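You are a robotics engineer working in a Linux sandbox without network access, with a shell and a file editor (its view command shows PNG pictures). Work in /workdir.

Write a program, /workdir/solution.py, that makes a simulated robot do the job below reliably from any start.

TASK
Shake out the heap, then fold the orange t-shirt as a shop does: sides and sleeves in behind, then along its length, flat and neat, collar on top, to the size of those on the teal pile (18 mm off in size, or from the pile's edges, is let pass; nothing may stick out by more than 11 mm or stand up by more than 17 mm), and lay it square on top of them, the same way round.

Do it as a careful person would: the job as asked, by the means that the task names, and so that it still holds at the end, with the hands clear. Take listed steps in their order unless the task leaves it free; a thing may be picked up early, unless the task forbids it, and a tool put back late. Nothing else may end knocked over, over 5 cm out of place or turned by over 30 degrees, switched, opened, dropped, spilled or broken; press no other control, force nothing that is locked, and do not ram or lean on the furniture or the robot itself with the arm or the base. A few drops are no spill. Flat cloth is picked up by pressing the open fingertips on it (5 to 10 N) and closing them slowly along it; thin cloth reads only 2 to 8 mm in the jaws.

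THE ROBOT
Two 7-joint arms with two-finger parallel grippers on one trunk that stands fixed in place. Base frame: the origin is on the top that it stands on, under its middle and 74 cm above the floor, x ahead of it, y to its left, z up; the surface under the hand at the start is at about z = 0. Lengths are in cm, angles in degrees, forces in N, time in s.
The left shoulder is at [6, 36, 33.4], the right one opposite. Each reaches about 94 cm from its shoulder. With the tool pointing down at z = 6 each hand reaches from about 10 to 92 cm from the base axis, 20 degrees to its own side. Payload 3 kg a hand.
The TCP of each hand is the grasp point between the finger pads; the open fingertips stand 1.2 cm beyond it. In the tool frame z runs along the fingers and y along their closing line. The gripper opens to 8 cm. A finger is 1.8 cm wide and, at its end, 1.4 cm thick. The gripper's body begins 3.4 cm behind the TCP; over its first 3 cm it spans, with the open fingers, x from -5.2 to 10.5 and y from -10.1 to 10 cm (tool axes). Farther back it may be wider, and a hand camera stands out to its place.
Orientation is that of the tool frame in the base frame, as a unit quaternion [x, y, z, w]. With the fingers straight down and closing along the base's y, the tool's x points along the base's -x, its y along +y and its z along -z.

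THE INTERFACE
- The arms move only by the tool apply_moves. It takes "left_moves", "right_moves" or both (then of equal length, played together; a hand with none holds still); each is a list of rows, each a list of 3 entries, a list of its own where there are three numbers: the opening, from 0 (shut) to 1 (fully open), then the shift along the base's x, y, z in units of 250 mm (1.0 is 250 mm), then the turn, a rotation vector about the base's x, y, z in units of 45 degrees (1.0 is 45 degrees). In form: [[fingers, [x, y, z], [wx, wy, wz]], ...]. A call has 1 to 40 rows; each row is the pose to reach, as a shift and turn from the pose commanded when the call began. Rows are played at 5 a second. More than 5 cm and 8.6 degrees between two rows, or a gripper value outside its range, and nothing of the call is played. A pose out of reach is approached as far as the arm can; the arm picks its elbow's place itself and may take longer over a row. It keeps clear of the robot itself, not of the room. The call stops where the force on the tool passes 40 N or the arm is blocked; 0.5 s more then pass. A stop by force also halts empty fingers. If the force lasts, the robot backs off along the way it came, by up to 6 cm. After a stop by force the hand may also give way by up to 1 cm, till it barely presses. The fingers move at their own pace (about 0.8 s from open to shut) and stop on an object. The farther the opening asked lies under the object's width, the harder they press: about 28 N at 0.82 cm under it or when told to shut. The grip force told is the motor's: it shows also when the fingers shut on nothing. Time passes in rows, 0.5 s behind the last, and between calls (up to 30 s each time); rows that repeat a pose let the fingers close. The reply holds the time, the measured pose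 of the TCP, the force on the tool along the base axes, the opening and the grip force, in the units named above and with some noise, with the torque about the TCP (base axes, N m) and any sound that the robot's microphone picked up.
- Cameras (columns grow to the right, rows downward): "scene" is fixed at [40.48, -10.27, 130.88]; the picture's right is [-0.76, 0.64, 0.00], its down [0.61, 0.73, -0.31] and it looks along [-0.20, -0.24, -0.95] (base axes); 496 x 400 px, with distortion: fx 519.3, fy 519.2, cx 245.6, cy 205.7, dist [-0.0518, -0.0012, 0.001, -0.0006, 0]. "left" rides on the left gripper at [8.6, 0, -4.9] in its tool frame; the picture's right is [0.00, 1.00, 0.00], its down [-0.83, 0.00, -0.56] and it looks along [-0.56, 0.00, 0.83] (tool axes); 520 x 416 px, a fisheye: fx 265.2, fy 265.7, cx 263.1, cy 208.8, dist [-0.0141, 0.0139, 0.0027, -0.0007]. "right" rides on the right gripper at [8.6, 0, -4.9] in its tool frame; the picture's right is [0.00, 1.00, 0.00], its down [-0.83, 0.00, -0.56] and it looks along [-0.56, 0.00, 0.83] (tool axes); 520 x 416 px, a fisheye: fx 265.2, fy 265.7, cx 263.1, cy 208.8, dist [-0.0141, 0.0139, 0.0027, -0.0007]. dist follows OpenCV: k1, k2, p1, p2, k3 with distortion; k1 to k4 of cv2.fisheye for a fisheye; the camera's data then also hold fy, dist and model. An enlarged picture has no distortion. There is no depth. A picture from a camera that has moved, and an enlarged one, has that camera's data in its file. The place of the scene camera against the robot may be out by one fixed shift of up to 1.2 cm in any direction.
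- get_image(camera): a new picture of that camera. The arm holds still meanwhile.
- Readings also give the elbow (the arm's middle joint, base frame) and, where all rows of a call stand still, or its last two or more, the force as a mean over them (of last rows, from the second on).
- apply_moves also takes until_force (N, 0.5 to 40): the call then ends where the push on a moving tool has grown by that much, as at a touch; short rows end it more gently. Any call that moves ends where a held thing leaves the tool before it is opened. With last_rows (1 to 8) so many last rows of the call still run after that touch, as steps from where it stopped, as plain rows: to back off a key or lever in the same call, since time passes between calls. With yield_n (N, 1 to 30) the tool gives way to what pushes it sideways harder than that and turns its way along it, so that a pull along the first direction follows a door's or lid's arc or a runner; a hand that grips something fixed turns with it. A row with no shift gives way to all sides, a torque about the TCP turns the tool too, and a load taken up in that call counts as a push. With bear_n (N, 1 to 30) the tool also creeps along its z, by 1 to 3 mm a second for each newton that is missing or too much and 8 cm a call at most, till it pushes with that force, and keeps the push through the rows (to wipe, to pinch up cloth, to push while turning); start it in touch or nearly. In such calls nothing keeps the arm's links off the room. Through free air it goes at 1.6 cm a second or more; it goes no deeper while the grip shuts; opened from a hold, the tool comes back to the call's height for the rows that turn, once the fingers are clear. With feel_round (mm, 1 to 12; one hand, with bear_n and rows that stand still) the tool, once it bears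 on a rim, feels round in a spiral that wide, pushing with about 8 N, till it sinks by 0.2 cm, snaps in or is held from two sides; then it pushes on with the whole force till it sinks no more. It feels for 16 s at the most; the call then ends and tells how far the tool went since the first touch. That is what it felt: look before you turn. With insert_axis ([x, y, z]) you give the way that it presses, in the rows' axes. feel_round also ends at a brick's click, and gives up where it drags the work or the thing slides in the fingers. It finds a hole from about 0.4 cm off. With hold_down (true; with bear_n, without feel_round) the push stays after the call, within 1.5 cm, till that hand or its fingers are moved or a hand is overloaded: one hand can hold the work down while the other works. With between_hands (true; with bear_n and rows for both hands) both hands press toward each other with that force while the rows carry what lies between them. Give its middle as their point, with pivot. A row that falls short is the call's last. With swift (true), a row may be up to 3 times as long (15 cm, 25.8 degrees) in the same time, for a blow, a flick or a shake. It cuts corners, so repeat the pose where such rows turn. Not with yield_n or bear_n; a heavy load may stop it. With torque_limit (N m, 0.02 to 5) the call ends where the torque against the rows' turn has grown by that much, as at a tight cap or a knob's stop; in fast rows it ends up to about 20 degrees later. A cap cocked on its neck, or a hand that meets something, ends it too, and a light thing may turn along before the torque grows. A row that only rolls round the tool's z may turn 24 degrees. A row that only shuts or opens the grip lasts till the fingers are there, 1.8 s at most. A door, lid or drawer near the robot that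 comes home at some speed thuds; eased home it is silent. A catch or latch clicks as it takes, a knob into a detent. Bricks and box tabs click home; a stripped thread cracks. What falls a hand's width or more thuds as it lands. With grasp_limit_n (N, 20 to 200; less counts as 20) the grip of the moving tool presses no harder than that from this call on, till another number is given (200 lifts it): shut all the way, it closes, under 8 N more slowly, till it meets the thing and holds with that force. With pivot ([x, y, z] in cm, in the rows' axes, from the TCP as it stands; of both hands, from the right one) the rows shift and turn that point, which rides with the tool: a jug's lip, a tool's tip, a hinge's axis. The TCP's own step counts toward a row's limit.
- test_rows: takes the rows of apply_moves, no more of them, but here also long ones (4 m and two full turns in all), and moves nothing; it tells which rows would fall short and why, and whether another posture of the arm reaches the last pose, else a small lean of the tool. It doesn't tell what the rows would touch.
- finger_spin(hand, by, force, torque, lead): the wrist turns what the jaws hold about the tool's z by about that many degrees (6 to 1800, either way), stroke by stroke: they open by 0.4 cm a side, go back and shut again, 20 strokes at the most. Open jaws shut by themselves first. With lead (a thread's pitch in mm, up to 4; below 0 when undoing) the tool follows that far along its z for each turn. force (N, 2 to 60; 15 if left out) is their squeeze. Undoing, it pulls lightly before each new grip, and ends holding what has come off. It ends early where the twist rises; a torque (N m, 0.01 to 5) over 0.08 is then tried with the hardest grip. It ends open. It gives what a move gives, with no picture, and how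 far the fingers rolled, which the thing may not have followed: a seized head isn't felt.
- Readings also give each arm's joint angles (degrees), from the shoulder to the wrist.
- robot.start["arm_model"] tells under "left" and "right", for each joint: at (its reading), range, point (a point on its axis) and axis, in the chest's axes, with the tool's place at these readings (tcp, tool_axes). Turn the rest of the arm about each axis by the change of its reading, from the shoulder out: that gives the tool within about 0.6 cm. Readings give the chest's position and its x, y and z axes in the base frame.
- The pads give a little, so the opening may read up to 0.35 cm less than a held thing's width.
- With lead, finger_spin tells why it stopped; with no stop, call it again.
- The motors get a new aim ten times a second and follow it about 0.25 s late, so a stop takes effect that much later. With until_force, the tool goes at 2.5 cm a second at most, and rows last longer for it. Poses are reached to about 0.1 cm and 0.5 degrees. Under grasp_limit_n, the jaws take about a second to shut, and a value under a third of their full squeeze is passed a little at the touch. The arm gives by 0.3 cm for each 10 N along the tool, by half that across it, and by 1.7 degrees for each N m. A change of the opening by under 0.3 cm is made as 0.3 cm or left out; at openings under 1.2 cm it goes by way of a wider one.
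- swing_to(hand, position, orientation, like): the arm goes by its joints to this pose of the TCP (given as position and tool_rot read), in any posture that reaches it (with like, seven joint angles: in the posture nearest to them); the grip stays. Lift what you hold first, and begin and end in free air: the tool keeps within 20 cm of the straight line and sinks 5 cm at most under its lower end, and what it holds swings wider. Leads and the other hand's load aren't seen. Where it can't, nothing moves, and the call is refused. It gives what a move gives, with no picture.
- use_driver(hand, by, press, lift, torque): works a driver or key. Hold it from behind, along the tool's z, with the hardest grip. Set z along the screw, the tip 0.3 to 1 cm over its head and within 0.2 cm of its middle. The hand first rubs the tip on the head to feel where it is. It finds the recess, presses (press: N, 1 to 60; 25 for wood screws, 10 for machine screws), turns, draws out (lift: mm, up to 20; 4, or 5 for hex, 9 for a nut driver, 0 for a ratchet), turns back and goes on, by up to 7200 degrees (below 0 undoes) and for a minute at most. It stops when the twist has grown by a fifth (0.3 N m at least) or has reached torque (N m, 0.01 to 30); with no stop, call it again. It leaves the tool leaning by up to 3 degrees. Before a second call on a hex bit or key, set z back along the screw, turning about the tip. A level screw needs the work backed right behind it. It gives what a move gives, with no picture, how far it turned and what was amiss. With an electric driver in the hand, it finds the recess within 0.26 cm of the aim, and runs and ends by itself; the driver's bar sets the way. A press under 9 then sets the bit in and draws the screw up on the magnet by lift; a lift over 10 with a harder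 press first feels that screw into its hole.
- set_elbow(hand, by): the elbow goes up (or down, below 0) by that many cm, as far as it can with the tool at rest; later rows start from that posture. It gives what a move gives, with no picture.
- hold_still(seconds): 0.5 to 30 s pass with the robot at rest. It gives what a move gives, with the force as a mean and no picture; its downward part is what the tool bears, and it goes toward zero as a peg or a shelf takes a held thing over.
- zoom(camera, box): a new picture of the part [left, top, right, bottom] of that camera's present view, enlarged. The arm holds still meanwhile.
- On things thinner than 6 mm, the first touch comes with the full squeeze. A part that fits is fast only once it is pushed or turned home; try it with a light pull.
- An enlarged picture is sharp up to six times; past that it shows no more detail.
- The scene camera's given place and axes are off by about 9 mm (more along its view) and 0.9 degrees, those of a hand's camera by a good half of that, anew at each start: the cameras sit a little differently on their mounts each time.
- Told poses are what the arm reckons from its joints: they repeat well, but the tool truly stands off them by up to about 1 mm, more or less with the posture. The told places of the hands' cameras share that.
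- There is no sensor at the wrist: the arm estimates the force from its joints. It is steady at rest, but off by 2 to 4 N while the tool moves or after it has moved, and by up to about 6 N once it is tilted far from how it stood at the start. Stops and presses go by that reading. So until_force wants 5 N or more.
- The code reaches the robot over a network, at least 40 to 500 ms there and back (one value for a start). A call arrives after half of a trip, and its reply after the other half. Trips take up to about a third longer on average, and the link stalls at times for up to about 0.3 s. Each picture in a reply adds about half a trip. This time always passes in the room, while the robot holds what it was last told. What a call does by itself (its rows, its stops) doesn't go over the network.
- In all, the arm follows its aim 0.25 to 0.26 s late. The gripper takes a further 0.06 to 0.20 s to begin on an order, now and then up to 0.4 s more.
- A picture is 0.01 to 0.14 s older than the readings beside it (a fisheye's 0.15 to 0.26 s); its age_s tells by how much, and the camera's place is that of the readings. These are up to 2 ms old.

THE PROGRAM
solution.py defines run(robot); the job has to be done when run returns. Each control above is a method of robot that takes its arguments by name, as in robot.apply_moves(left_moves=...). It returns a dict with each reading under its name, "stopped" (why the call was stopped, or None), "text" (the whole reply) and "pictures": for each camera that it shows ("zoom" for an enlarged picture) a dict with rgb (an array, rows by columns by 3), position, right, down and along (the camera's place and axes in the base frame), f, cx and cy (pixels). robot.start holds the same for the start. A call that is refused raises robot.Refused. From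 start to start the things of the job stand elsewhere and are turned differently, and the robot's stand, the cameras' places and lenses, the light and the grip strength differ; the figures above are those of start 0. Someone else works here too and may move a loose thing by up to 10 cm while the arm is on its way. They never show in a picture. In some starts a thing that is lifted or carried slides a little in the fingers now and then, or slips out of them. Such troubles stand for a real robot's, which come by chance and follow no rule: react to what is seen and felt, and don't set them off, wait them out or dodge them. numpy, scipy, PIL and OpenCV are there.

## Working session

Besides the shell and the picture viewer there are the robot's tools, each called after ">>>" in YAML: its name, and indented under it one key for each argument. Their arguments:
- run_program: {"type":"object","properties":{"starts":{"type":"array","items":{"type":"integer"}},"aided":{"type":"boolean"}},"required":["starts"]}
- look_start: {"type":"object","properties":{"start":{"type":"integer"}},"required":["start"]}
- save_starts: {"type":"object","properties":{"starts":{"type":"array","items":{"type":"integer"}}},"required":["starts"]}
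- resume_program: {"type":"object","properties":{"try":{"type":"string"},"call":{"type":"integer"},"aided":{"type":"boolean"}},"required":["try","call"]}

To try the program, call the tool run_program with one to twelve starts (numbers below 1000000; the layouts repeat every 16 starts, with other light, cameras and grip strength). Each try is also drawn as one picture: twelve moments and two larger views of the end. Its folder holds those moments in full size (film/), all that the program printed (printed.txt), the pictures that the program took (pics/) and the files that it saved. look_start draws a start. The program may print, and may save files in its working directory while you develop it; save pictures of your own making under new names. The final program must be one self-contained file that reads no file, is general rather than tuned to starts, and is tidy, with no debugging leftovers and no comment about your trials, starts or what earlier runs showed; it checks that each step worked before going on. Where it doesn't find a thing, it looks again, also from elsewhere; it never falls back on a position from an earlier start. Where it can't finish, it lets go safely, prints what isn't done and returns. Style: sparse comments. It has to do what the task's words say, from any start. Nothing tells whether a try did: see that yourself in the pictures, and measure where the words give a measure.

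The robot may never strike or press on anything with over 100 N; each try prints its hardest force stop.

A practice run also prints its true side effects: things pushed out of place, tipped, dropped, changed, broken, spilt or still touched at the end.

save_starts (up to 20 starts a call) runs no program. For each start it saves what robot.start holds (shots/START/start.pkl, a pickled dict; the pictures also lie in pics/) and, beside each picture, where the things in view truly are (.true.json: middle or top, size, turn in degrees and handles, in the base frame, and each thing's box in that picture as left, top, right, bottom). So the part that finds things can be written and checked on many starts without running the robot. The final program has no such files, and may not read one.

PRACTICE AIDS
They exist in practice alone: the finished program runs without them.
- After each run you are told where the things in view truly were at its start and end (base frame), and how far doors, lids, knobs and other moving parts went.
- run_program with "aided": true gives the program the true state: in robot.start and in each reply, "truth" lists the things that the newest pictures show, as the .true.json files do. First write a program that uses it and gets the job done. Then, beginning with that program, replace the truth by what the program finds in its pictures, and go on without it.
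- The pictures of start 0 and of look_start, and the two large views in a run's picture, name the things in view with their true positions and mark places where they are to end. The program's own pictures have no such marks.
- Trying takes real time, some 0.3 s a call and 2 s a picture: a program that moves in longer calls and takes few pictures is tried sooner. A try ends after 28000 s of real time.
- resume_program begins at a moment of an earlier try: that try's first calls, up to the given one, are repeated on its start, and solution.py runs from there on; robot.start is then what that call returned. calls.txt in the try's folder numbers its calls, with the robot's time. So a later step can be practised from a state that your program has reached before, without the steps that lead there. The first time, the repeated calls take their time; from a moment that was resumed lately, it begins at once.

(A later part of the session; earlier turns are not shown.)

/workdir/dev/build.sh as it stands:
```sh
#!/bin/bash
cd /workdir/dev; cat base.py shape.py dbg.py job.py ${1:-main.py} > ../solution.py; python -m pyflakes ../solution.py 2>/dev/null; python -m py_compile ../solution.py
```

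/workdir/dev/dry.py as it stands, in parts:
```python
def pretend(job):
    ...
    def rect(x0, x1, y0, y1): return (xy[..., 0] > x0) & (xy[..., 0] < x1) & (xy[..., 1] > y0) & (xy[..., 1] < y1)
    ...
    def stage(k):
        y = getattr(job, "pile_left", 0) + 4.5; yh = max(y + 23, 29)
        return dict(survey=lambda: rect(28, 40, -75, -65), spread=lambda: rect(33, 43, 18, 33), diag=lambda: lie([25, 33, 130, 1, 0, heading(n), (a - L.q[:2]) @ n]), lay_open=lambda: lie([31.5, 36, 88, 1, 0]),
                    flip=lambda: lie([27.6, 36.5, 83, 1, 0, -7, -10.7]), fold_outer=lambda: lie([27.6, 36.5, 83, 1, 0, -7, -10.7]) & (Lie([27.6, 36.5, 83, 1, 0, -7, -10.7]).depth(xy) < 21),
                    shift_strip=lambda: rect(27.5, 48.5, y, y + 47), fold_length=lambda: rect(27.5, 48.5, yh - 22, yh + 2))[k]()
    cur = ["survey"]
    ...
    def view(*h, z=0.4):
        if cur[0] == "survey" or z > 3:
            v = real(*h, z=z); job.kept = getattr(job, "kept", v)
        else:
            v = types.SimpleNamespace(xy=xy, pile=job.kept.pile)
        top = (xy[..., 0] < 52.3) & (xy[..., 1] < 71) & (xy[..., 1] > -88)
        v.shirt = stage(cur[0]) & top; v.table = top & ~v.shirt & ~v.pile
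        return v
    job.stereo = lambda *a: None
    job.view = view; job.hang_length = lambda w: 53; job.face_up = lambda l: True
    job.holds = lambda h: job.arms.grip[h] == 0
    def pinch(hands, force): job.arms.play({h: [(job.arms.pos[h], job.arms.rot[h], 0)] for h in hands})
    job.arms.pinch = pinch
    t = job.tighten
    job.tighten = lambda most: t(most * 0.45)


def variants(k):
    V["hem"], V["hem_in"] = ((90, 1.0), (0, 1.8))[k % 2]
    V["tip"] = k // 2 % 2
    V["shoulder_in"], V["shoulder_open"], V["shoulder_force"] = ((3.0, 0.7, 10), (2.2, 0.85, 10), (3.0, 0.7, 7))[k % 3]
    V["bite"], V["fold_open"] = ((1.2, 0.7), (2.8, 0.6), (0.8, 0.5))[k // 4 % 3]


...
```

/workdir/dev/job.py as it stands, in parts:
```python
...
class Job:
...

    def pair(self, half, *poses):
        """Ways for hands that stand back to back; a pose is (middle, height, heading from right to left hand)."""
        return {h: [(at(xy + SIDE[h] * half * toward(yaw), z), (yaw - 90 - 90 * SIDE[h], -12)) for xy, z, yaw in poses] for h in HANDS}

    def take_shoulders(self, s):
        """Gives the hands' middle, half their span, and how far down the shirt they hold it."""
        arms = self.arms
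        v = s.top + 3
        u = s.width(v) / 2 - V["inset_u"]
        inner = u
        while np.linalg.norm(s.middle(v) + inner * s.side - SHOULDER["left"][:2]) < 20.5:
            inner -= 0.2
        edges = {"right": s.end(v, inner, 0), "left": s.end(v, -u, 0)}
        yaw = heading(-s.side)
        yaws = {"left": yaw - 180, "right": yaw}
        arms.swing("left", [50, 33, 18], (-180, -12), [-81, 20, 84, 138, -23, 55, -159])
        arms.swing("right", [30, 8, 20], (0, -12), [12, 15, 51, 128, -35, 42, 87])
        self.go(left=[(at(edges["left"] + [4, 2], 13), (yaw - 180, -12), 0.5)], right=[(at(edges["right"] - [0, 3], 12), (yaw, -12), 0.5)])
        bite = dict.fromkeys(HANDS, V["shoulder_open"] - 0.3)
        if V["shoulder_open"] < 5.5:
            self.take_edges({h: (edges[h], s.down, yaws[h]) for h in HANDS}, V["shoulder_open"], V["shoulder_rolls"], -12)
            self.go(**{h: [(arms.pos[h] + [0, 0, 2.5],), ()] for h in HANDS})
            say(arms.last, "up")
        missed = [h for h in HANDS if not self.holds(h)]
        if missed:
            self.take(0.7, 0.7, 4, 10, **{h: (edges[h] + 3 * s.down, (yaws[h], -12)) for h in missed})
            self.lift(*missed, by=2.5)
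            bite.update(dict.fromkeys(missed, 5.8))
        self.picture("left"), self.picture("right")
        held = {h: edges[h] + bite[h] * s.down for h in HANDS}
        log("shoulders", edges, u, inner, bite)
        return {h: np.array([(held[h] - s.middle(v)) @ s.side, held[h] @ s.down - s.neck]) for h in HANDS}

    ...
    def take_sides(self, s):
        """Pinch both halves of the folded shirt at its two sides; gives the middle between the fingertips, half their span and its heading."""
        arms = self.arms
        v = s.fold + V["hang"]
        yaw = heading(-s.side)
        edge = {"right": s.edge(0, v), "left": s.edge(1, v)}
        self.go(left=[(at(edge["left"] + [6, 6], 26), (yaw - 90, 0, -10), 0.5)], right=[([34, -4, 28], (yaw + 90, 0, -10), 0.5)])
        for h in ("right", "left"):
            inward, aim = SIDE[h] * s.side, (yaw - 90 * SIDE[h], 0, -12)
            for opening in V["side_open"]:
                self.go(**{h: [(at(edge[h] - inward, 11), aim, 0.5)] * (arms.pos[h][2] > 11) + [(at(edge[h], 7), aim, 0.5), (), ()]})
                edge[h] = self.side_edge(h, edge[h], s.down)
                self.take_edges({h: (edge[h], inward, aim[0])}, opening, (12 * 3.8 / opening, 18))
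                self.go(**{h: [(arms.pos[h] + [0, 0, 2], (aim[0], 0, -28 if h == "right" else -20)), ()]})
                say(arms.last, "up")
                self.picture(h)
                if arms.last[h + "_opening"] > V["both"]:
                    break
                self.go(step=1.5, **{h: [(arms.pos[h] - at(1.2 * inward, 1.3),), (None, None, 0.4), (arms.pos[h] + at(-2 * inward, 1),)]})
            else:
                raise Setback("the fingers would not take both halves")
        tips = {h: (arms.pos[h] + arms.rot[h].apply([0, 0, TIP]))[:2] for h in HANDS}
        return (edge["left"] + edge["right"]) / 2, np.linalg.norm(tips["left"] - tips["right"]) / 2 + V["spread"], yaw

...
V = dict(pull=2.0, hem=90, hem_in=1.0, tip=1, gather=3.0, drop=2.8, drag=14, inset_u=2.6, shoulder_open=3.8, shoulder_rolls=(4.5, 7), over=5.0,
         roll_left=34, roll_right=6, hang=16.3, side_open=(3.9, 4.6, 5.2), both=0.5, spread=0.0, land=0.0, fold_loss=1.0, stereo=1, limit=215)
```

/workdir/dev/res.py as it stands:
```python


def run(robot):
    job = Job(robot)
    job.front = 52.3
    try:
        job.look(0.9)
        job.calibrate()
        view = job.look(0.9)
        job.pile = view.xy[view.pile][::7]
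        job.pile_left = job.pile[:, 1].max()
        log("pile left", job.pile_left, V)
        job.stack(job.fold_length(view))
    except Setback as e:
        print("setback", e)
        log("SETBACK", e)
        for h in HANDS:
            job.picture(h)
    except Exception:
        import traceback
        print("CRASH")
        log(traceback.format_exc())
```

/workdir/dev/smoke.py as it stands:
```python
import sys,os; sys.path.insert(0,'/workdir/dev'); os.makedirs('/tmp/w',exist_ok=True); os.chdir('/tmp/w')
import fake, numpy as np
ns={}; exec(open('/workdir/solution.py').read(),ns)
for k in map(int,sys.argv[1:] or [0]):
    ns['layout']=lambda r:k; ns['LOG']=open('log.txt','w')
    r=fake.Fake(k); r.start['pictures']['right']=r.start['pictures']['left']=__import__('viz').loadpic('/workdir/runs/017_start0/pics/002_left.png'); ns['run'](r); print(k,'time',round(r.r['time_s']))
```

```bash
cd /workdir; python - <<'E'
import re
s=open('dev/job.py').read()
a=s.index('    def pair(self'); b=s.index('    def take_shoulders')
s=s[:a]+s[b:]
open('dev/job.py','w').write(s)
for f in ('dry','main'):
    s=open(f'dev/{f}.py').read()
    a=s.index('def variants'); b=s.index('def run')
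    s=s[:a]+'def variants(k):\n    pass\n\n\n'+s[b:]
    if f=='dry':
        s=s.replace('''    job.stereo = lambda *a: None
''','''    job.stereo = lambda *a: None
    job.hem_half = lambda down: (np.array([37.5, max(job.pile_left + 22.5, 28) + 0.0]), down)
    job.side_edge = lambda h, p, d: p
    V["both"] = -1
    job.find_pile = lambda f=job.find_pile: (setattr(job, "shots", job.shots0), f())[1]
''').replace('''v = real(*h, z=z); job.kept = getattr(job, "kept", v)''','''v = real(*h, z=z); job.kept = getattr(job, "kept", v); job.shots0 = getattr(job, "shots0", job.shots)''').replace('fold_length=lambda: rect(27.5, 48.5, yh - 22, yh + 2)','fold_length=lambda: rect(27, 48, yh - 20.5, yh + 3)').replace('yh = max(y + 23, 29)','yh = max(y + 18, 28)')
    open(f'dev/{f}.py','w').write(s)
E
dev/build.sh dry.py; python dev/smoke.py 1 2; tail -30 /tmp/w/log.txt
```

```text
CRASH
1 time 3
CRASH
2 time 3
layout 2 V {'pull': 2.0, 'hem': 90, 'hem_in': 1.0, 'tip': 1, 'gather': 3.0, 'drop': 2.8, 'drag': 14, 'inset_u': 2.6, 'shoulder_open': 3.8, 'shoulder_rolls': (4.5, 7), 'over': 5.0, 'roll_left': 34, 'roll_right': 6, 'hang': 16.3, 'side_open': (3.9, 4.6, 5.2), 'both': -1, 'spread': 0.0, 'land': 0.0, 'fold_loss': 1.0, 'stereo': 1, 'limit': 215}
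mount left None
Traceback (most recent call last):
  File "<string>", line 1106, in run
  File "<string>", line 612, in survey
  File "<string>", line 513, in calibrate
  File "<string>", line 214, in mount_error
  File "<string>", line 205, in pad_marks
IndexError: index -10036 is out of bounds for axis 0 with size 416
```

```bash
cd /workdir; sed -i "s/^for k in map/ns['mount_error']=lambda *a: np.zeros(3)\nfor k in map/" dev/smoke.py; python dev/smoke.py 1 2; tail -22 /tmp/w/log.txt | cut -c1-220; dev/build.sh res.py
```

```text
CRASH
1 time 172
CRASH
2 time 172
strip 21.11 21.08 length 47.38 heading 83.01 ends [24.5, 13.1] [30.3, 60.1]
swing real 8 sim 141.8 L [50.0, 33.0, 18.0] 8.0 [0.0, 0.0, 0.0] R [38.0, -38.0, 38.0] 8.0 [0.0, 0.0, 0.0] 
    joints [35.3, 14.9, 3.9, 103.9, -1.1, 61.2, 39.6] [-24.3, -44.0, -0.2, 157.2, -0.1, 66.7, -24.4]
swing real 8 sim 141.8 L [50.0, 33.0, 18.0] 8.0 [0.0, 0.0, 0.0] R [30.0, 8.0, 20.0] 8.0 [0.0, 0.0, 0.0] 
    joints [35.3, 14.9, 3.9, 103.9, -1.1, 61.2, 39.6] [-24.3, -44.0, -0.2, 157.2, -0.1, 66.7, -24.4]
down real 8 sim 145.8 L [33.0, 14.8, 1.6] 3.8 [0.0, 0.0, 0.0] R [16.7, 16.8, 1.6] 3.8 [0.0, 0.0, 0.0] 
edge real 8 sim 148.0 L [33.2, 15.9, 1.7] 0.4 [0.0, 0.0, 0.0] R [16.8, 17.9, 1.7] 0.4 [0.0, 0.0, 0.0] 
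up real 8 sim 149.2 L [33.2, 15.9, 4.2] 0.4 [0.0, 0.0, 0.0] R [16.8, 17.9, 4.2] 0.4 [0.0, 0.0, 0.0] 
shoulders {'right': array([16.77903503, 15.25163116]), 'left': array([32.57681312, 13.32925413])} 7.96 7.96 {'left': 3.5, 'right': 3.5}
held {'left': array([-7.95715241,  4.28790214]), 'right': array([7.95715241, 4.27280194])}
folded real 8 sim 161.6 L [45.3, 29.7, 3.4] 0.4 [0.0, 0.0, 0.0] R [29.5, 27.8, 3.4] 0.4 [0.0, 0.0, 0.0] 
    joints [35.3, 14.9, 3.9, 103.9, -1.1, 61.2, 39.6] [-24.3, -44.0, -0.2, 157.2, -0.1, 66.7, -24.4]
swing real 8 sim 167.2 L [42.0, -0.1, 46.0] 2.8 [0.0, 0.0, 0.0] R [36.0, -20.0, 30.0] 2.8 [0.0, 0.0, 0.0] 
    joints [35.3, 14.9, 3.9, 103.9, -1.1, 61.2, 39.6] [-24.3, -44.0, -0.2, 157.2, -0.1, 66.7, -24.4]
pile [31.9, -9.6] [21.8, 23.3] 68.2
bundle 21.1 21.1 23.21 90.05 [37.4, 7.6]
Traceback (most recent call last):
  File "<string>", line 1107, in run
  File "<string>", line 1026, in stack
  File "<string>", line 999, in take_sides
TypeError: can't multiply sequence by non-int of type 'numpy.bool'
```

```bash
cd /workdir; sed -i 's/\* (arms.pos\[h\]\[2\] > 11)/* int(arms.pos[h][2] > 11)/' dev/job.py; dev/build.sh dry.py; python dev/smoke.py 1 2; tail -12 /tmp/w/log.txt | cut -c1-220; dev/build.sh res.py; wc -l solution.py
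```

```text
1 time 207
2 time 206
pile [31.9, -9.6] [21.8, 23.3] 68.2
bundle 21.1 21.1 23.21 90.05 [37.4, 7.6]
down real 6 sim 176.4 L [53.9, 29.9, 26.0] 4.0 [0.0, 0.0, 0.0] R [28.3, 23.9, 1.8] 3.9 [0.0, 0.0, 0.0] 
edge real 6 sim 178.6 L [53.9, 29.9, 26.0] 4.0 [0.0, 0.0, 0.0] R [29.4, 23.9, 1.9] 0.4 [0.0, 0.0, 0.0] 
up real 6 sim 180.0 L [53.9, 29.9, 26.0] 4.0 [0.0, 0.0, 0.0] R [29.4, 23.9, 3.9] 0.4 [0.0, 0.0, 0.0] 
down real 6 sim 183.8 L [46.5, 23.9, 1.8] 3.9 [0.0, 0.0, 0.0] R [29.4, 23.9, 3.9] 0.4 [0.0, 0.0, 0.0] 
edge real 6 sim 186.0 L [45.4, 23.9, 1.9] 0.4 [0.0, 0.0, 0.0] R [29.4, 23.9, 3.9] 0.4 [0.0, 0.0, 0.0] 
up real 6 sim 187.2 L [45.4, 23.9, 3.9] 0.4 [0.0, 0.0, 0.0] R [29.4, 23.9, 3.9] 0.4 [0.0, 0.0, 0.0] 
over real 6 sim 194.4 L [46.1, -6.6, 26.0] 0.4 [0.0, 0.0, 0.0] R [40.2, -21.3, 26.0] 0.4 [0.0, 0.0, 0.0] 
    joints [35.3, 14.9, 3.9, 103.9, -1.1, 61.2, 39.6] [-24.3, -44.0, -0.2, 157.2, -0.1, 66.7, -24.4]
stacked real 6 sim 198.4 L [31.9, -0.8, 6.9] 0.4 [0.0, 0.0, 0.0] R [26.1, -15.4, 6.9] 0.4 [0.0, 0.0, 0.0] 
    joints [35.3, 14.9, 3.9, 103.9, -1.1, 61.2, 39.6] [-24.3, -44.0, -0.2, 157.2, -0.1, 66.7, -24.4]
1071 solution.py
```

>>> resume_program:
  try: "028_start2"
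  call: 84
  aided: true

```text
start 2: the program ran to its end; ended at 280 s after 72 calls; force stops 0; side effects: none; picture: runs/033_start2/film.png
truly, at the start (base frame, cm): orange t-shirt middle [26.2, -45.4, 3.6], its own corners (two of the hem, then the upper outer ends) [[26.6, -38.1, 0.3], [28.3, -46.6, 2.0], [16.1, -47.0, 0.1], [33.9, -40.0, 0.1]], the middle of its top edge [21.4, -54.7, 0.3], 17% lying open; folded teal t-shirt middle [28.8, -6.2, 3.1], turned 95.0 degrees; folded teal t-shirt middle [27.6, -7.0, 1.0], turned 93.0 degrees
truly, at the end (base frame, cm): orange t-shirt middle [31.0, -6.6, 5.5], its own corners (two of the hem, then the upper outer ends) [[19.9, -12.8, 4.5], [19.9, -0.6, 5.2], [27.8, -1.6, 4.9], [35.6, -5.1, 5.0]], the middle of its top edge [18.7, -7.3, 4.3], 27% lying open; folded teal t-shirt middle [28.8, -6.2, 3.1], turned 95.0 degrees; folded teal t-shirt middle [27.6, -7.0, 1.0], turned 93.0 degrees
```

```bash
cd /workdir; R=$(ls -d runs/* | tail -1); echo $R; cut -c1-230 $R/log.txt; ls $R/pics | grep png | tr '\n' ' '
```

```text
runs/033_start2
   truth [[27.3, 62.5, 0.8], [37.5, 60.9, 1.1], [29.7, 22.7, 2.0], [30.3, 25.2, 0.7], [23.2, 15.3, 0.2]] open 0.55 top 3.0
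mount left [-2.2, 0.8, -3.1]
mount right None
mount right None
mount right None
   truth [[27.3, 62.5, 0.8], [37.5, 60.9, 1.1], [29.7, 22.7, 2.0], [30.3, 25.2, 0.7], [23.2, 15.3, 0.2]] open 0.55 top 3.0
pile left 3.2 {'pull': 2.0, 'hem': 90, 'hem_in': 1.0, 'tip': 1, 'gather': 3.0, 'drop': 2.8, 'drag': 14, 'inset_u': 2.6, 'shoulder_open': 3.8, 'shoulder_rolls': (4.5, 7), 'over': 5.0, 'roll_left': 34, 'roll_right': 6, 'hang': 16.3,
strip 20.51 21.87 length 48.89 heading 82.24 ends [24.0, 13.7] [30.6, 62.2]
   truth [[27.3, 62.5, 0.8], [37.5, 60.9, 1.1], [29.7, 22.7, 2.0], [30.3, 25.2, 0.7], [23.2, 15.3, 0.2]] open 0.55 top 3.0
   truth [[27.3, 62.5, 0.8], [37.5, 60.9, 1.1], [29.7, 22.7, 2.0], [30.3, 25.2, 0.7], [23.2, 15.3, 0.2]] open 0.55 top 3.0
swing real 168 sim 199.5 L [50.0, 33.1, 18.0] 7.97 [-0.1, -0.4, 0.5] R [38.0, -38.0, 38.0] 7.96 [-0.8, -0.7, -1.5] 
    joints [-81.0, 21.6, 84.5, 138.0, -25.2, 55.6, -157.5] [2.7, -43.9, -5.2, 150.6, -3.8, 73.3, -45.3]
swing real 172 sim 203.2 L [50.0, 33.1, 18.0] 7.97 [-0.2, -0.3, 0.7] R [30.0, 8.0, 20.0] 7.96 [-1.1, -0.8, -0.8] 
    joints [-80.9, 21.6, 84.5, 138.0, -25.2, 55.6, -157.4] [3.1, 3.9, 59.8, 139.2, -24.5, 35.6, 82.3]
down real 184 sim 206.7 L [32.3, 16.0, 1.6] 3.96 [0.3, 0.0, 4.6] R [16.5, 16.7, 1.7] 3.96 [-1.7, 0.0, -0.6] 
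edge real 201 sim 208.7 L [32.5, 17.1, 1.7] 0.29 [-1.1, -1.5, 3.9] R [16.6, 18.0, 1.8] 0.22 [-1.6, -2.5, 1.4] 
up real 211 sim 209.7 L [32.4, 17.1, 4.2] 0.29 [-1.0, 0.6, 0.2] R [16.6, 17.9, 4.2] 0.22 [0.6, -1.2, -1.0] 
   truth [[27.3, 62.5, 0.8], [37.5, 61.0, 1.1], [29.8, 22.5, 2.1], [30.5, 24.9, 0.7], [23.3, 16.6, 3.2]] open 0.54 top 4.1
   truth [[27.3, 62.5, 0.8], [37.5, 61.0, 1.1], [29.8, 22.5, 2.1], [30.5, 24.9, 0.7], [23.3, 16.6, 3.2]] open 0.54 top 4.1
shoulders {'right': array([16.4865381 , 15.26993354]), 'left': array([31.80200073, 14.54524748])} 7.64 7.64 {'left': 3.5, 'right': 3.5}
held {'left': array([-7.63657695,  4.73515283]), 'right': array([7.63657695, 3.38632533])}
   truth [[35.7, 27.8, 0.8], [45.9, 28.5, 1.1], [45.1, 12.3, 7.3], [41.4, 8.8, 2.7], [39.1, 4.8, 18.8]] open 0.34 top 20.2
   truth [[35.7, 27.8, 0.8], [45.9, 28.5, 1.1], [45.6, 12.1, 7.2], [41.4, 8.8, 2.7], [39.2, 4.7, 18.7]] open 0.34 top 20.2
hem [[50.3, 29.5], [30.0, 27.3]] [24.8, 23.0] [np.float64(96.6), np.float64(95.6)] 20.48
   truth [[35.7, 27.7, 0.8], [46.0, 28.5, 1.1], [45.6, 18.8, 1.3], [42.5, 10.4, 0.7], [39.8, 20.1, 9.9]] open 0.29 top 11.3
   truth [[35.7, 27.7, 0.8], [46.0, 28.5, 1.1], [45.6, 18.8, 1.3], [42.5, 10.4, 0.7], [39.8, 20.1, 9.9]] open 0.29 top 11.3
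hem [[50.4, 29.3], [29.4, 26.9]] [23.7, 23.1] [np.float64(97.2), np.float64(95.7)] 21.12
folded real 345 sim 223.2 L [47.4, 29.2, 3.4] 0.29 [0.0, -1.5, 2.4] R [32.1, 28.8, 3.4] 0.23 [0.4, -1.8, 0.3] 
    joints [-42.5, 31.0, 44.1, 141.1, -37.3, 33.7, -139.4] [73.8, 48.4, -5.0, 93.4, -12.3, 34.1, 74.0]
swing real 371 sim 233.8 L [42.0, 4.0, 46.0] 2.79 [0.3, 0.9, 1.2] R [36.0, -20.0, 30.0] 2.83 [-0.4, 0.5, -3.8] 
    joints [-5.3, -3.9, 39.7, 101.5, 14.6, 99.7, 34.3] [53.8, -39.1, -25.1, 156.8, -17.8, 61.1, 12.6]
   truth [[35.0, 29.2, 0.7], [45.4, 30.5, 1.1], [44.8, 22.2, 1.1], [42.2, 14.0, 0.7], [38.7, 30.5, 1.9]] open 0.28 top 4.1
pile [29.0, -6.2] [22.9, 20.6] 95.57
bundle 21.74 21.68 23.89 99.55 [42.0, 8.1]
   truth [[35.0, 29.2, 0.7], [45.4, 30.5, 1.1], [44.8, 22.2, 1.1], [42.2, 14.0, 0.7], [38.7, 30.5, 1.9]] open 0.28 top 4.1
   truth [[35.0, 29.2, 0.7], [45.4, 30.5, 1.1], [44.8, 22.2, 1.1], [42.2, 14.0, 0.7], [38.7, 30.5, 1.9]] open 0.28 top 4.1
   truth [[35.0, 29.2, 0.7], [45.4, 30.5, 1.1], [44.8, 22.2, 1.1], [42.2, 14.0, 0.7], [38.7, 30.5, 1.9]] open 0.28 top 4.1
side right -0.84 -0.0 17
down real 400 sim 246.8 L [56.0, 32.0, 26.0] 3.99 [-1.0, -0.5, 2.3] R [30.8, 22.7, 1.9] 3.83 [0.4, -1.0, 1.6] 
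edge real 420 sim 249.2 L [56.0, 32.0, 26.0] 3.99 [-0.7, -0.3, 2.4] R [31.9, 23.0, 2.1] 0.82 [-0.9, -0.7, 2.7] 
up real 431 sim 250.4 L [56.0, 32.0, 26.0] 3.99 [-0.9, -0.5, 2.3] R [31.9, 22.9, 3.9] 0.81 [-0.7, -4.2, -0.8] 
   truth [[34.7, 29.2, 0.8], [45.3, 30.5, 1.1], [44.8, 22.2, 1.0], [42.1, 14.2, 0.7], [38.7, 31.0, 0.2]] open 0.27 top 5.4
   truth [[34.7, 29.2, 0.8], [45.3, 30.5, 1.1], [44.8, 22.2, 1.0], [42.1, 14.2, 0.7], [38.7, 31.0, 0.2]] open 0.27 top 5.4
side left 0.58 0.04 17
down real 483 sim 254.2 L [49.3, 25.9, 1.9] 3.98 [-0.8, -0.7, 1.2] R [31.9, 22.9, 3.9] 0.81 [-1.1, -4.0, -0.7] 
edge real 512 sim 256.2 L [48.2, 25.7, 2.1] 0.53 [-0.3, 0.3, 4.9] R [31.9, 22.9, 3.9] 0.81 [-1.1, -3.9, -0.7] 
up real 527 sim 257.2 L [48.2, 25.7, 4.0] 0.52 [0.5, -0.4, 0.4] R [31.9, 22.9, 3.9] 0.81 [-1.1, -3.9, -0.7] 
   truth [[34.7, 29.2, 0.8], [45.6, 30.6, 1.3], [45.1, 22.3, 0.8], [42.2, 14.3, 0.7], [38.8, 31.0, 0.2]] open 0.26 top 5.5
over real 614 sim 264.4 L [40.3, 3.2, 26.1] 0.51 [0.4, 0.7, 0.1] R [41.8, -13.1, 26.0] 0.77 [-2.5, -0.7, -1.1] 
    joints [8.6, -13.2, 31.2, 146.1, 47.1, 39.0, 8.4] [100.5, -47.4, -71.9, 145.9, -36.5, 55.6, -129.0]
   truth [[35.3, -11.3, 22.0], [35.1, 1.2, 23.3], [42.2, -0.3, 21.6], [46.0, -4.9, 15.6], [34.3, -5.9, 21.8]] open 0.16 top 27.5
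   truth [[35.3, -11.3, 22.0], [35.1, 1.2, 23.3], [42.3, -0.3, 21.6], [46.1, -4.9, 15.6], [34.3, -5.9, 21.8]] open 0.16 top 27.5
stacked real 663 sim 268.4 L [25.1, 1.9, 7.0] 0.51 [0.3, 1.7, 3.2] R [26.6, -14.4, 7.0] 0.75 [-0.3, 0.4, 2.2] 
    joints [20.1, 13.8, 38.3, 152.0, 115.5, 18.2, -55.1] [126.8, -28.7, -104.6, 165.8, -47.1, 25.2, -117.4]
   truth [[19.9, -12.8, 4.6], [19.9, -0.6, 5.3], [27.8, -1.6, 4.9], [35.7, -5.1, 5.1], [18.9, -7.4, 4.3]] open 0.26 top 9.0
   truth [[19.9, -12.8, 4.5], [19.9, -0.6, 5.2], [27.8, -1.6, 4.9], [35.6, -5.1, 5.0], [18.7, -7.3, 4.3]] open 0.27 top 8.5
   truth [[19.9, -12.8, 4.5], [19.9, -0.6, 5.2], [27.8, -1.6, 4.9], [35.6, -5.1, 5.0], [18.7, -7.3, 4.3]] open 0.27 top 8.5
111_zoom.png 113_left.png 115_left.png 116_right.png 118_right.png 120_right.png 123_left.png 125_left.png 126_zoom.png 128_left.png 129_zoom.png 137_left.png 138_right.png 141_left.png 142_right.png 144_left.png 145_right.png 153_left.png 155_left.png 156_zoom.png 158_left.png 159_zoom.png 163_right.png 167_right.png 169_left.png 174_left.png 176_left.png 177_right.png 179_left.png 186_left.png 187_zoom.png 189_left.png 190_zoom.png 
```

```bash
cd /workdir; cat dev/raw.py dev/relief.py; python dev/relief.py 3 560 'runs/033_start2'
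```

```text
import sys; sys.path.insert(0,'/workdir/dev')
from viz import *
n=int(sys.argv[1]); w=int(sys.argv[2]); ims=[]
for a in sys.argv[3:]:
    for p in sorted(glob.glob('/workdir/runs/'+a+'.png')):
        im=cv2.imread(p); im=np.clip(im*(100/max(40,np.median(im[im>8]))),0,255).astype(np.uint8).copy()
        if 'zoom' not in p and 'scene' not in p and 'film' not in p: im=im[20:360,40:480].copy()
        im=cv2.resize(im,(w,im.shape[0]*w//im.shape[1]),interpolation=cv2.INTER_AREA)
        cv2.putText(im,p.split('runs/')[1].replace('/pics/',' ')[:-4],(5,im.shape[0]-5),0,0.45,(255,255,255),1); ims.append(im)
cv2.imwrite('/workdir/pics/a.png',tile(ims,n))
import sys; sys.path.insert(0,'/workdir/dev')
from viz import *
from base import plane
from scipy import ndimage
def relief(a,b,box,res,z):
    def grey(p):
        g=ortho(p,box,res,z).astype(np.float32).sum(2); g=np.log(g+10)
        g=cv2.GaussianBlur(g,(0,0),0.7)-cv2.GaussianBlur(g,(0,0),6); g/=np.sqrt(cv2.GaussianBlur(g*g,(0,0),8))+0.004
        return np.clip(128+45*g,0,255).astype(np.uint8)
    dis=cv2.DISOpticalFlow_create(cv2.DISOPTICAL_FLOW_PRESET_MEDIUM); dis.setFinestScale(0); dis.setPatchSize(12); dis.setPatchStride(3)
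    flow=dis.calc(grey(a),grey(b),None)[...,::-1]*res
    B=(b['position']-a['position'])[:2]; n=np.linalg.norm(B); d=-(flow@B)/n; H=a['position'][2]-z
    return z+H*d/(n+d)
def centre_of(p,z):
    h,w=p['rgb'].shape[:2]; d=p['along']+p['right']*(w/2-p['cx'])/p['f']+p['down']*(h/2-p['cy'])/p['f']
    return (p['position']+d*(z-p['position'][2])/d[2])[:2]
def pairs(run):
    Z=sorted(glob.glob(run+'/pics/*_zoom.png')); P=[loadpic(z) for z in Z]
    return [(Z[i],P[i],P[i+1]) for i in range(len(P)-1) if abs(np.linalg.norm(P[i+1]['position']-P[i]['position'])-8)<0.7]
def draw(name,a,b,px=330):
    half=a['rgb'].shape[1]/2/a['f']*a['position'][2]*0.95; c=centre_of(a,2); z=5 if c[1]<3 else 1
    half=min(half,27); hx=min(half,16); box=(c[0]-hx,c[0]+hx,c[1]-half,c[1]+half); res=half/260
    h=relief(a,b,box,res,z); lo=4 if z==5 else 0
    col=cv2.applyColorMap(np.clip((h-lo)/5*255,0,255).astype(np.uint8),cv2.COLORMAP_TURBO)
    im=ortho(a,box,res,z+1); im=np.clip(im*(95/np.median(im)),0,255).astype(np.uint8); im=grid(im,box,res)
    out=np.hstack([im,col]); out=cv2.resize(out,(out.shape[1]*px//out.shape[0],px),interpolation=cv2.INTER_AREA)
    cv2.putText(out,name.split('runs/')[1].replace('/pics/',' ')[:-9],(5,px-5),0,0.45,(255,255,255),1)
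    return out
if __name__=='__main__':
    ims=[draw(*p,px=int(sys.argv[2])) for r in sys.argv[3:] for d in sorted(glob.glob('/workdir/runs/'+r)) for p in pairs(d)]
    cv2.imwrite('/workdir/pics/a.png',tile(ims,int(sys.argv[1])))Traceback (most recent call last):
  File "/workdir/dev/relief.py", line 31, in <module>
    cv2.imwrite('/workdir/pics/a.png',tile(ims,int(sys.argv[1])))
                                      ~~~~^^^^^^^^^^^^^^^^^^^^^^
  File "/workdir/dev/viz.py", line 19, in tile
    H=max(i.shape[0] for i in ims); W=max(i.shape[1] for i in ims)
ValueError: max() iterable argument is empty
```

View /workdir/pics/a.png

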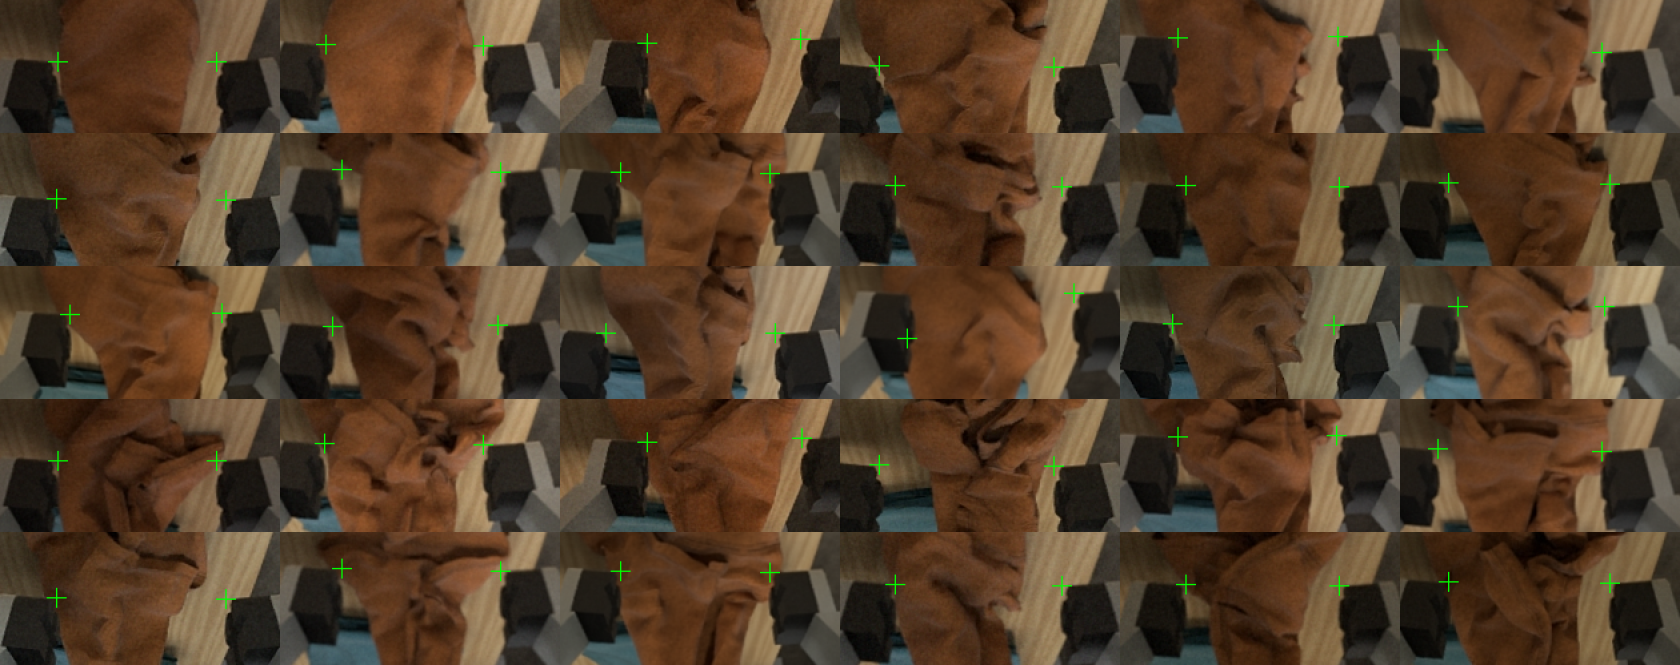

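View /workdir/runs/033_start2/film.png

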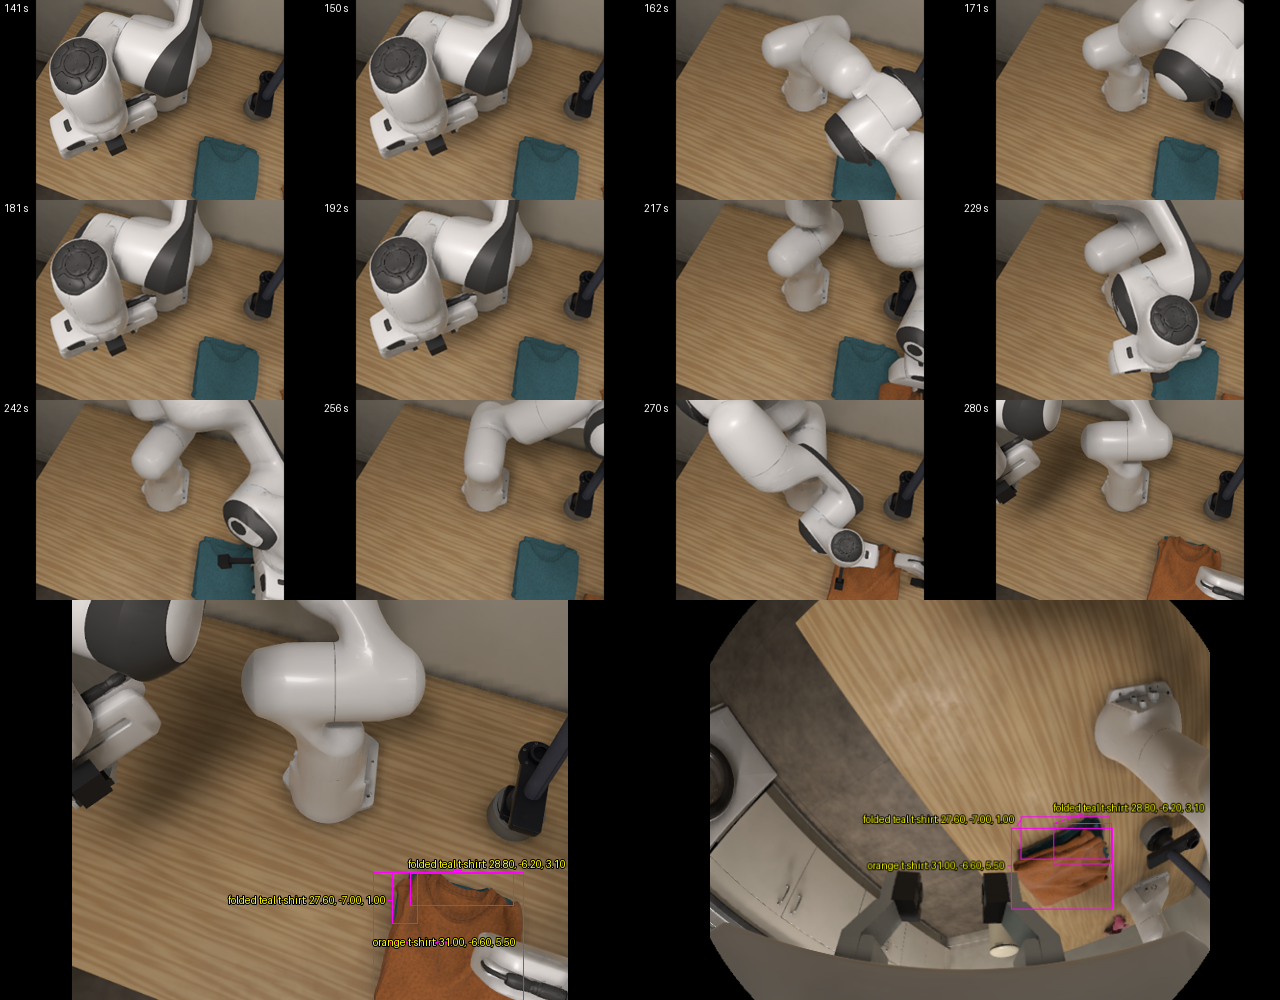

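```bash
cd /workdir; python dev/relief.py 2 560 '033_start2'
```

```text
(no output)
```

View /workdir/pics/a.png

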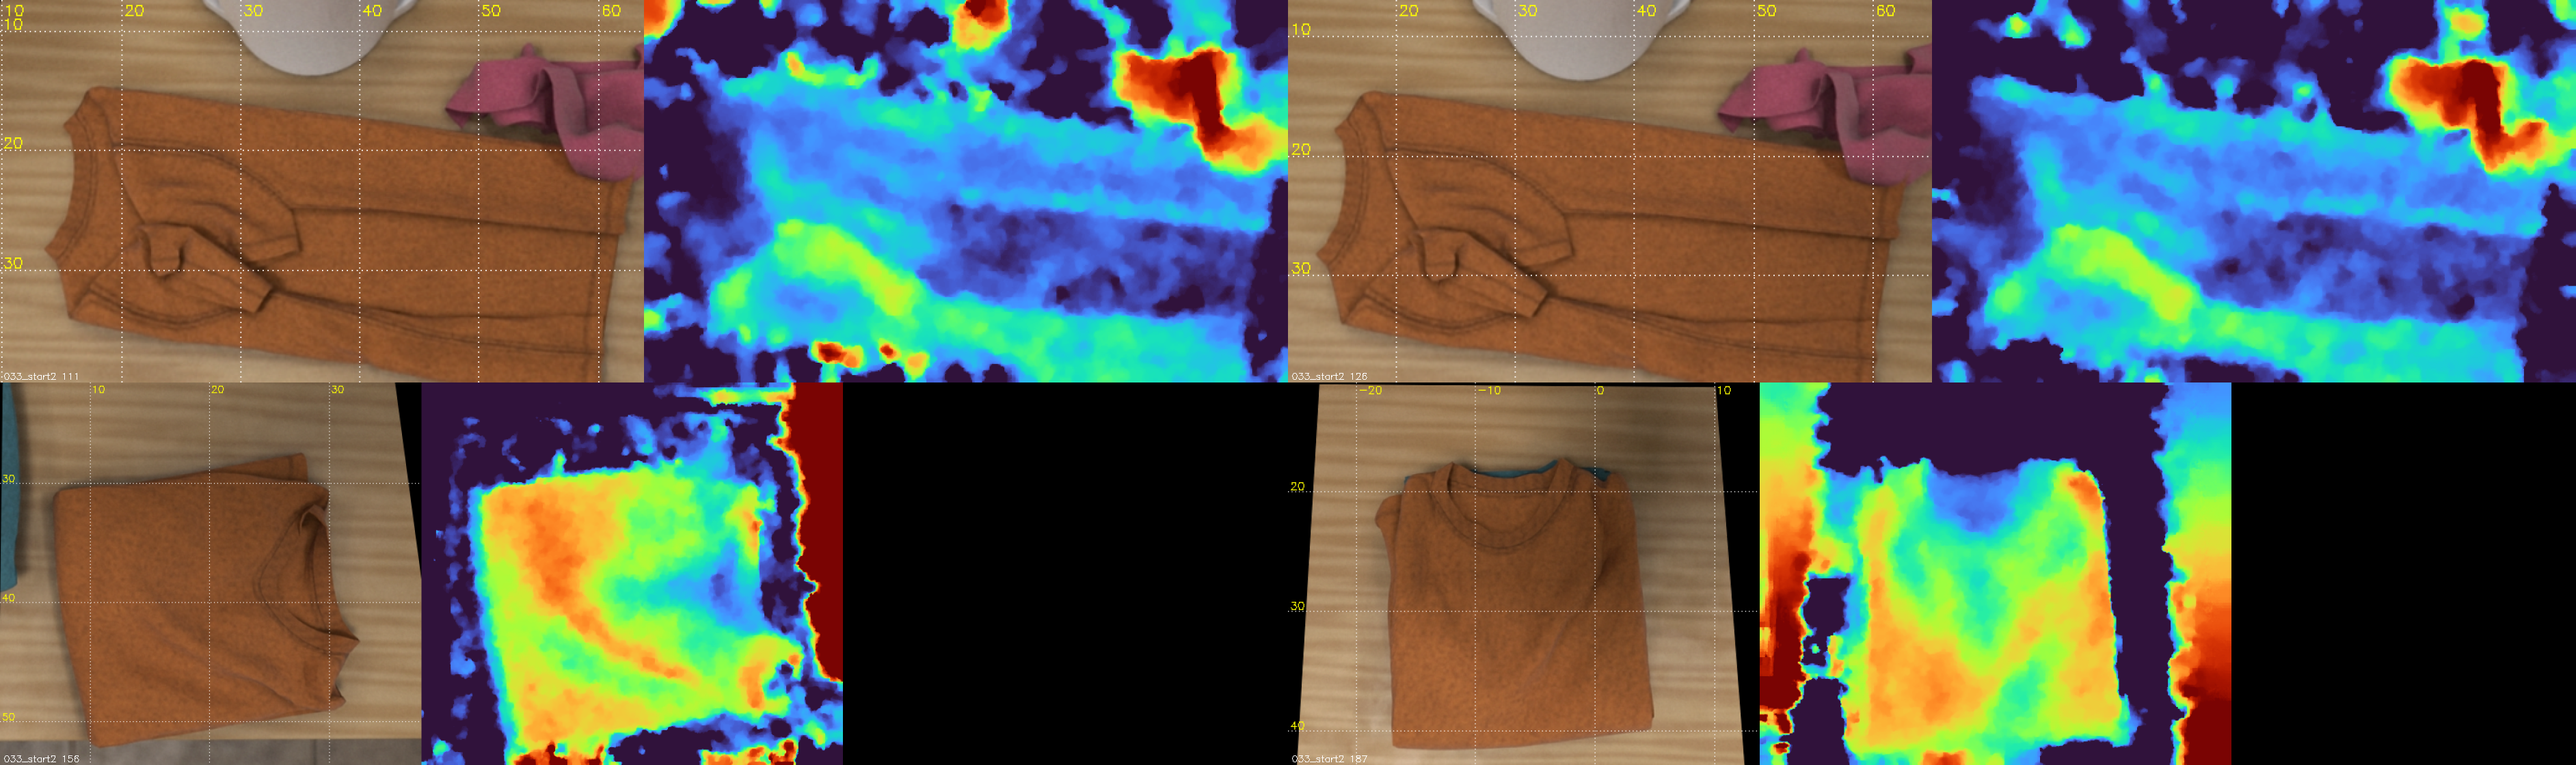

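```bash
cd /workdir; cat dev/viz.py; python dev/raw.py 4 440 '033_start2/pics/11[568]*t' '033_start2/pics/120*t' '033_start2/pics/1[34]*t' '033_start2/pics/1[67]*t'
```

```text
import sys; sys.path.insert(0,'/workdir/dev')
import numpy as np, cv2, json, pickle, glob, os
from base import project, ortho
def loadpic(path):
    d=json.load(open(path[:-4]+'.json'))
    for k in ('position','right','down','along','dist'):
        if k in d: d[k]=np.array(d[k],float)
    d['rgb']=cv2.imread(path)[:,:,::-1].copy()
    return d
def grid(im,box,res,step=10):
    im=np.ascontiguousarray(im[:,:,::-1])
    for x in range(int(np.ceil(box[0]/step))*step,int(box[1]),step):
        r=int(round((x-box[0])/res)); im[r,::4]=(255,255,255); cv2.putText(im,str(x),(2,r-2),0,0.4,(0,255,255),1)
    for y in range(int(np.ceil(box[2]/step))*step,int(box[3]),step):
        c=int(round((y-box[2])/res)); im[::4,c]=(255,255,255); cv2.putText(im,str(y),(c+2,12),0,0.4,(0,255,255),1)
    return im
def tile(ims,n,w=None):
    if w: ims=[cv2.resize(i,(w,int(i.shape[0]*w/i.shape[1])),interpolation=cv2.INTER_AREA) for i in ims]
    H=max(i.shape[0] for i in ims); W=max(i.shape[1] for i in ims)
    out=np.zeros((H*((len(ims)+n-1)//n),W*min(n,len(ims)),3),np.uint8)
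    for k,i in enumerate(ims):
        if i.ndim==2: i=np.dstack([i]*3)
        out[k//n*H:k//n*H+i.shape[0],k%n*W:k%n*W+i.shape[1]]=i
    return out
def load_code(*names):
    ns={}
    for n in names: exec(open(f'/workdir/dev/{n}.py').read(),ns)
    import types; return types.SimpleNamespace(**ns)
def draw_lie(S,im,lie,box,res,col=(0,255,0)):
    C=S.CUT; pts=np.vstack([np.linspace(a,b,20) for a,b in zip(C,np.roll(C,-1,0))])
    xy=lie.place(pts); px=np.c_[(xy[:,1]-box[2])/res,(xy[:,0]-box[0])/res]
    cv2.polylines(im,[np.round(px).astype(np.int32)],True,col,1)
    return im
```

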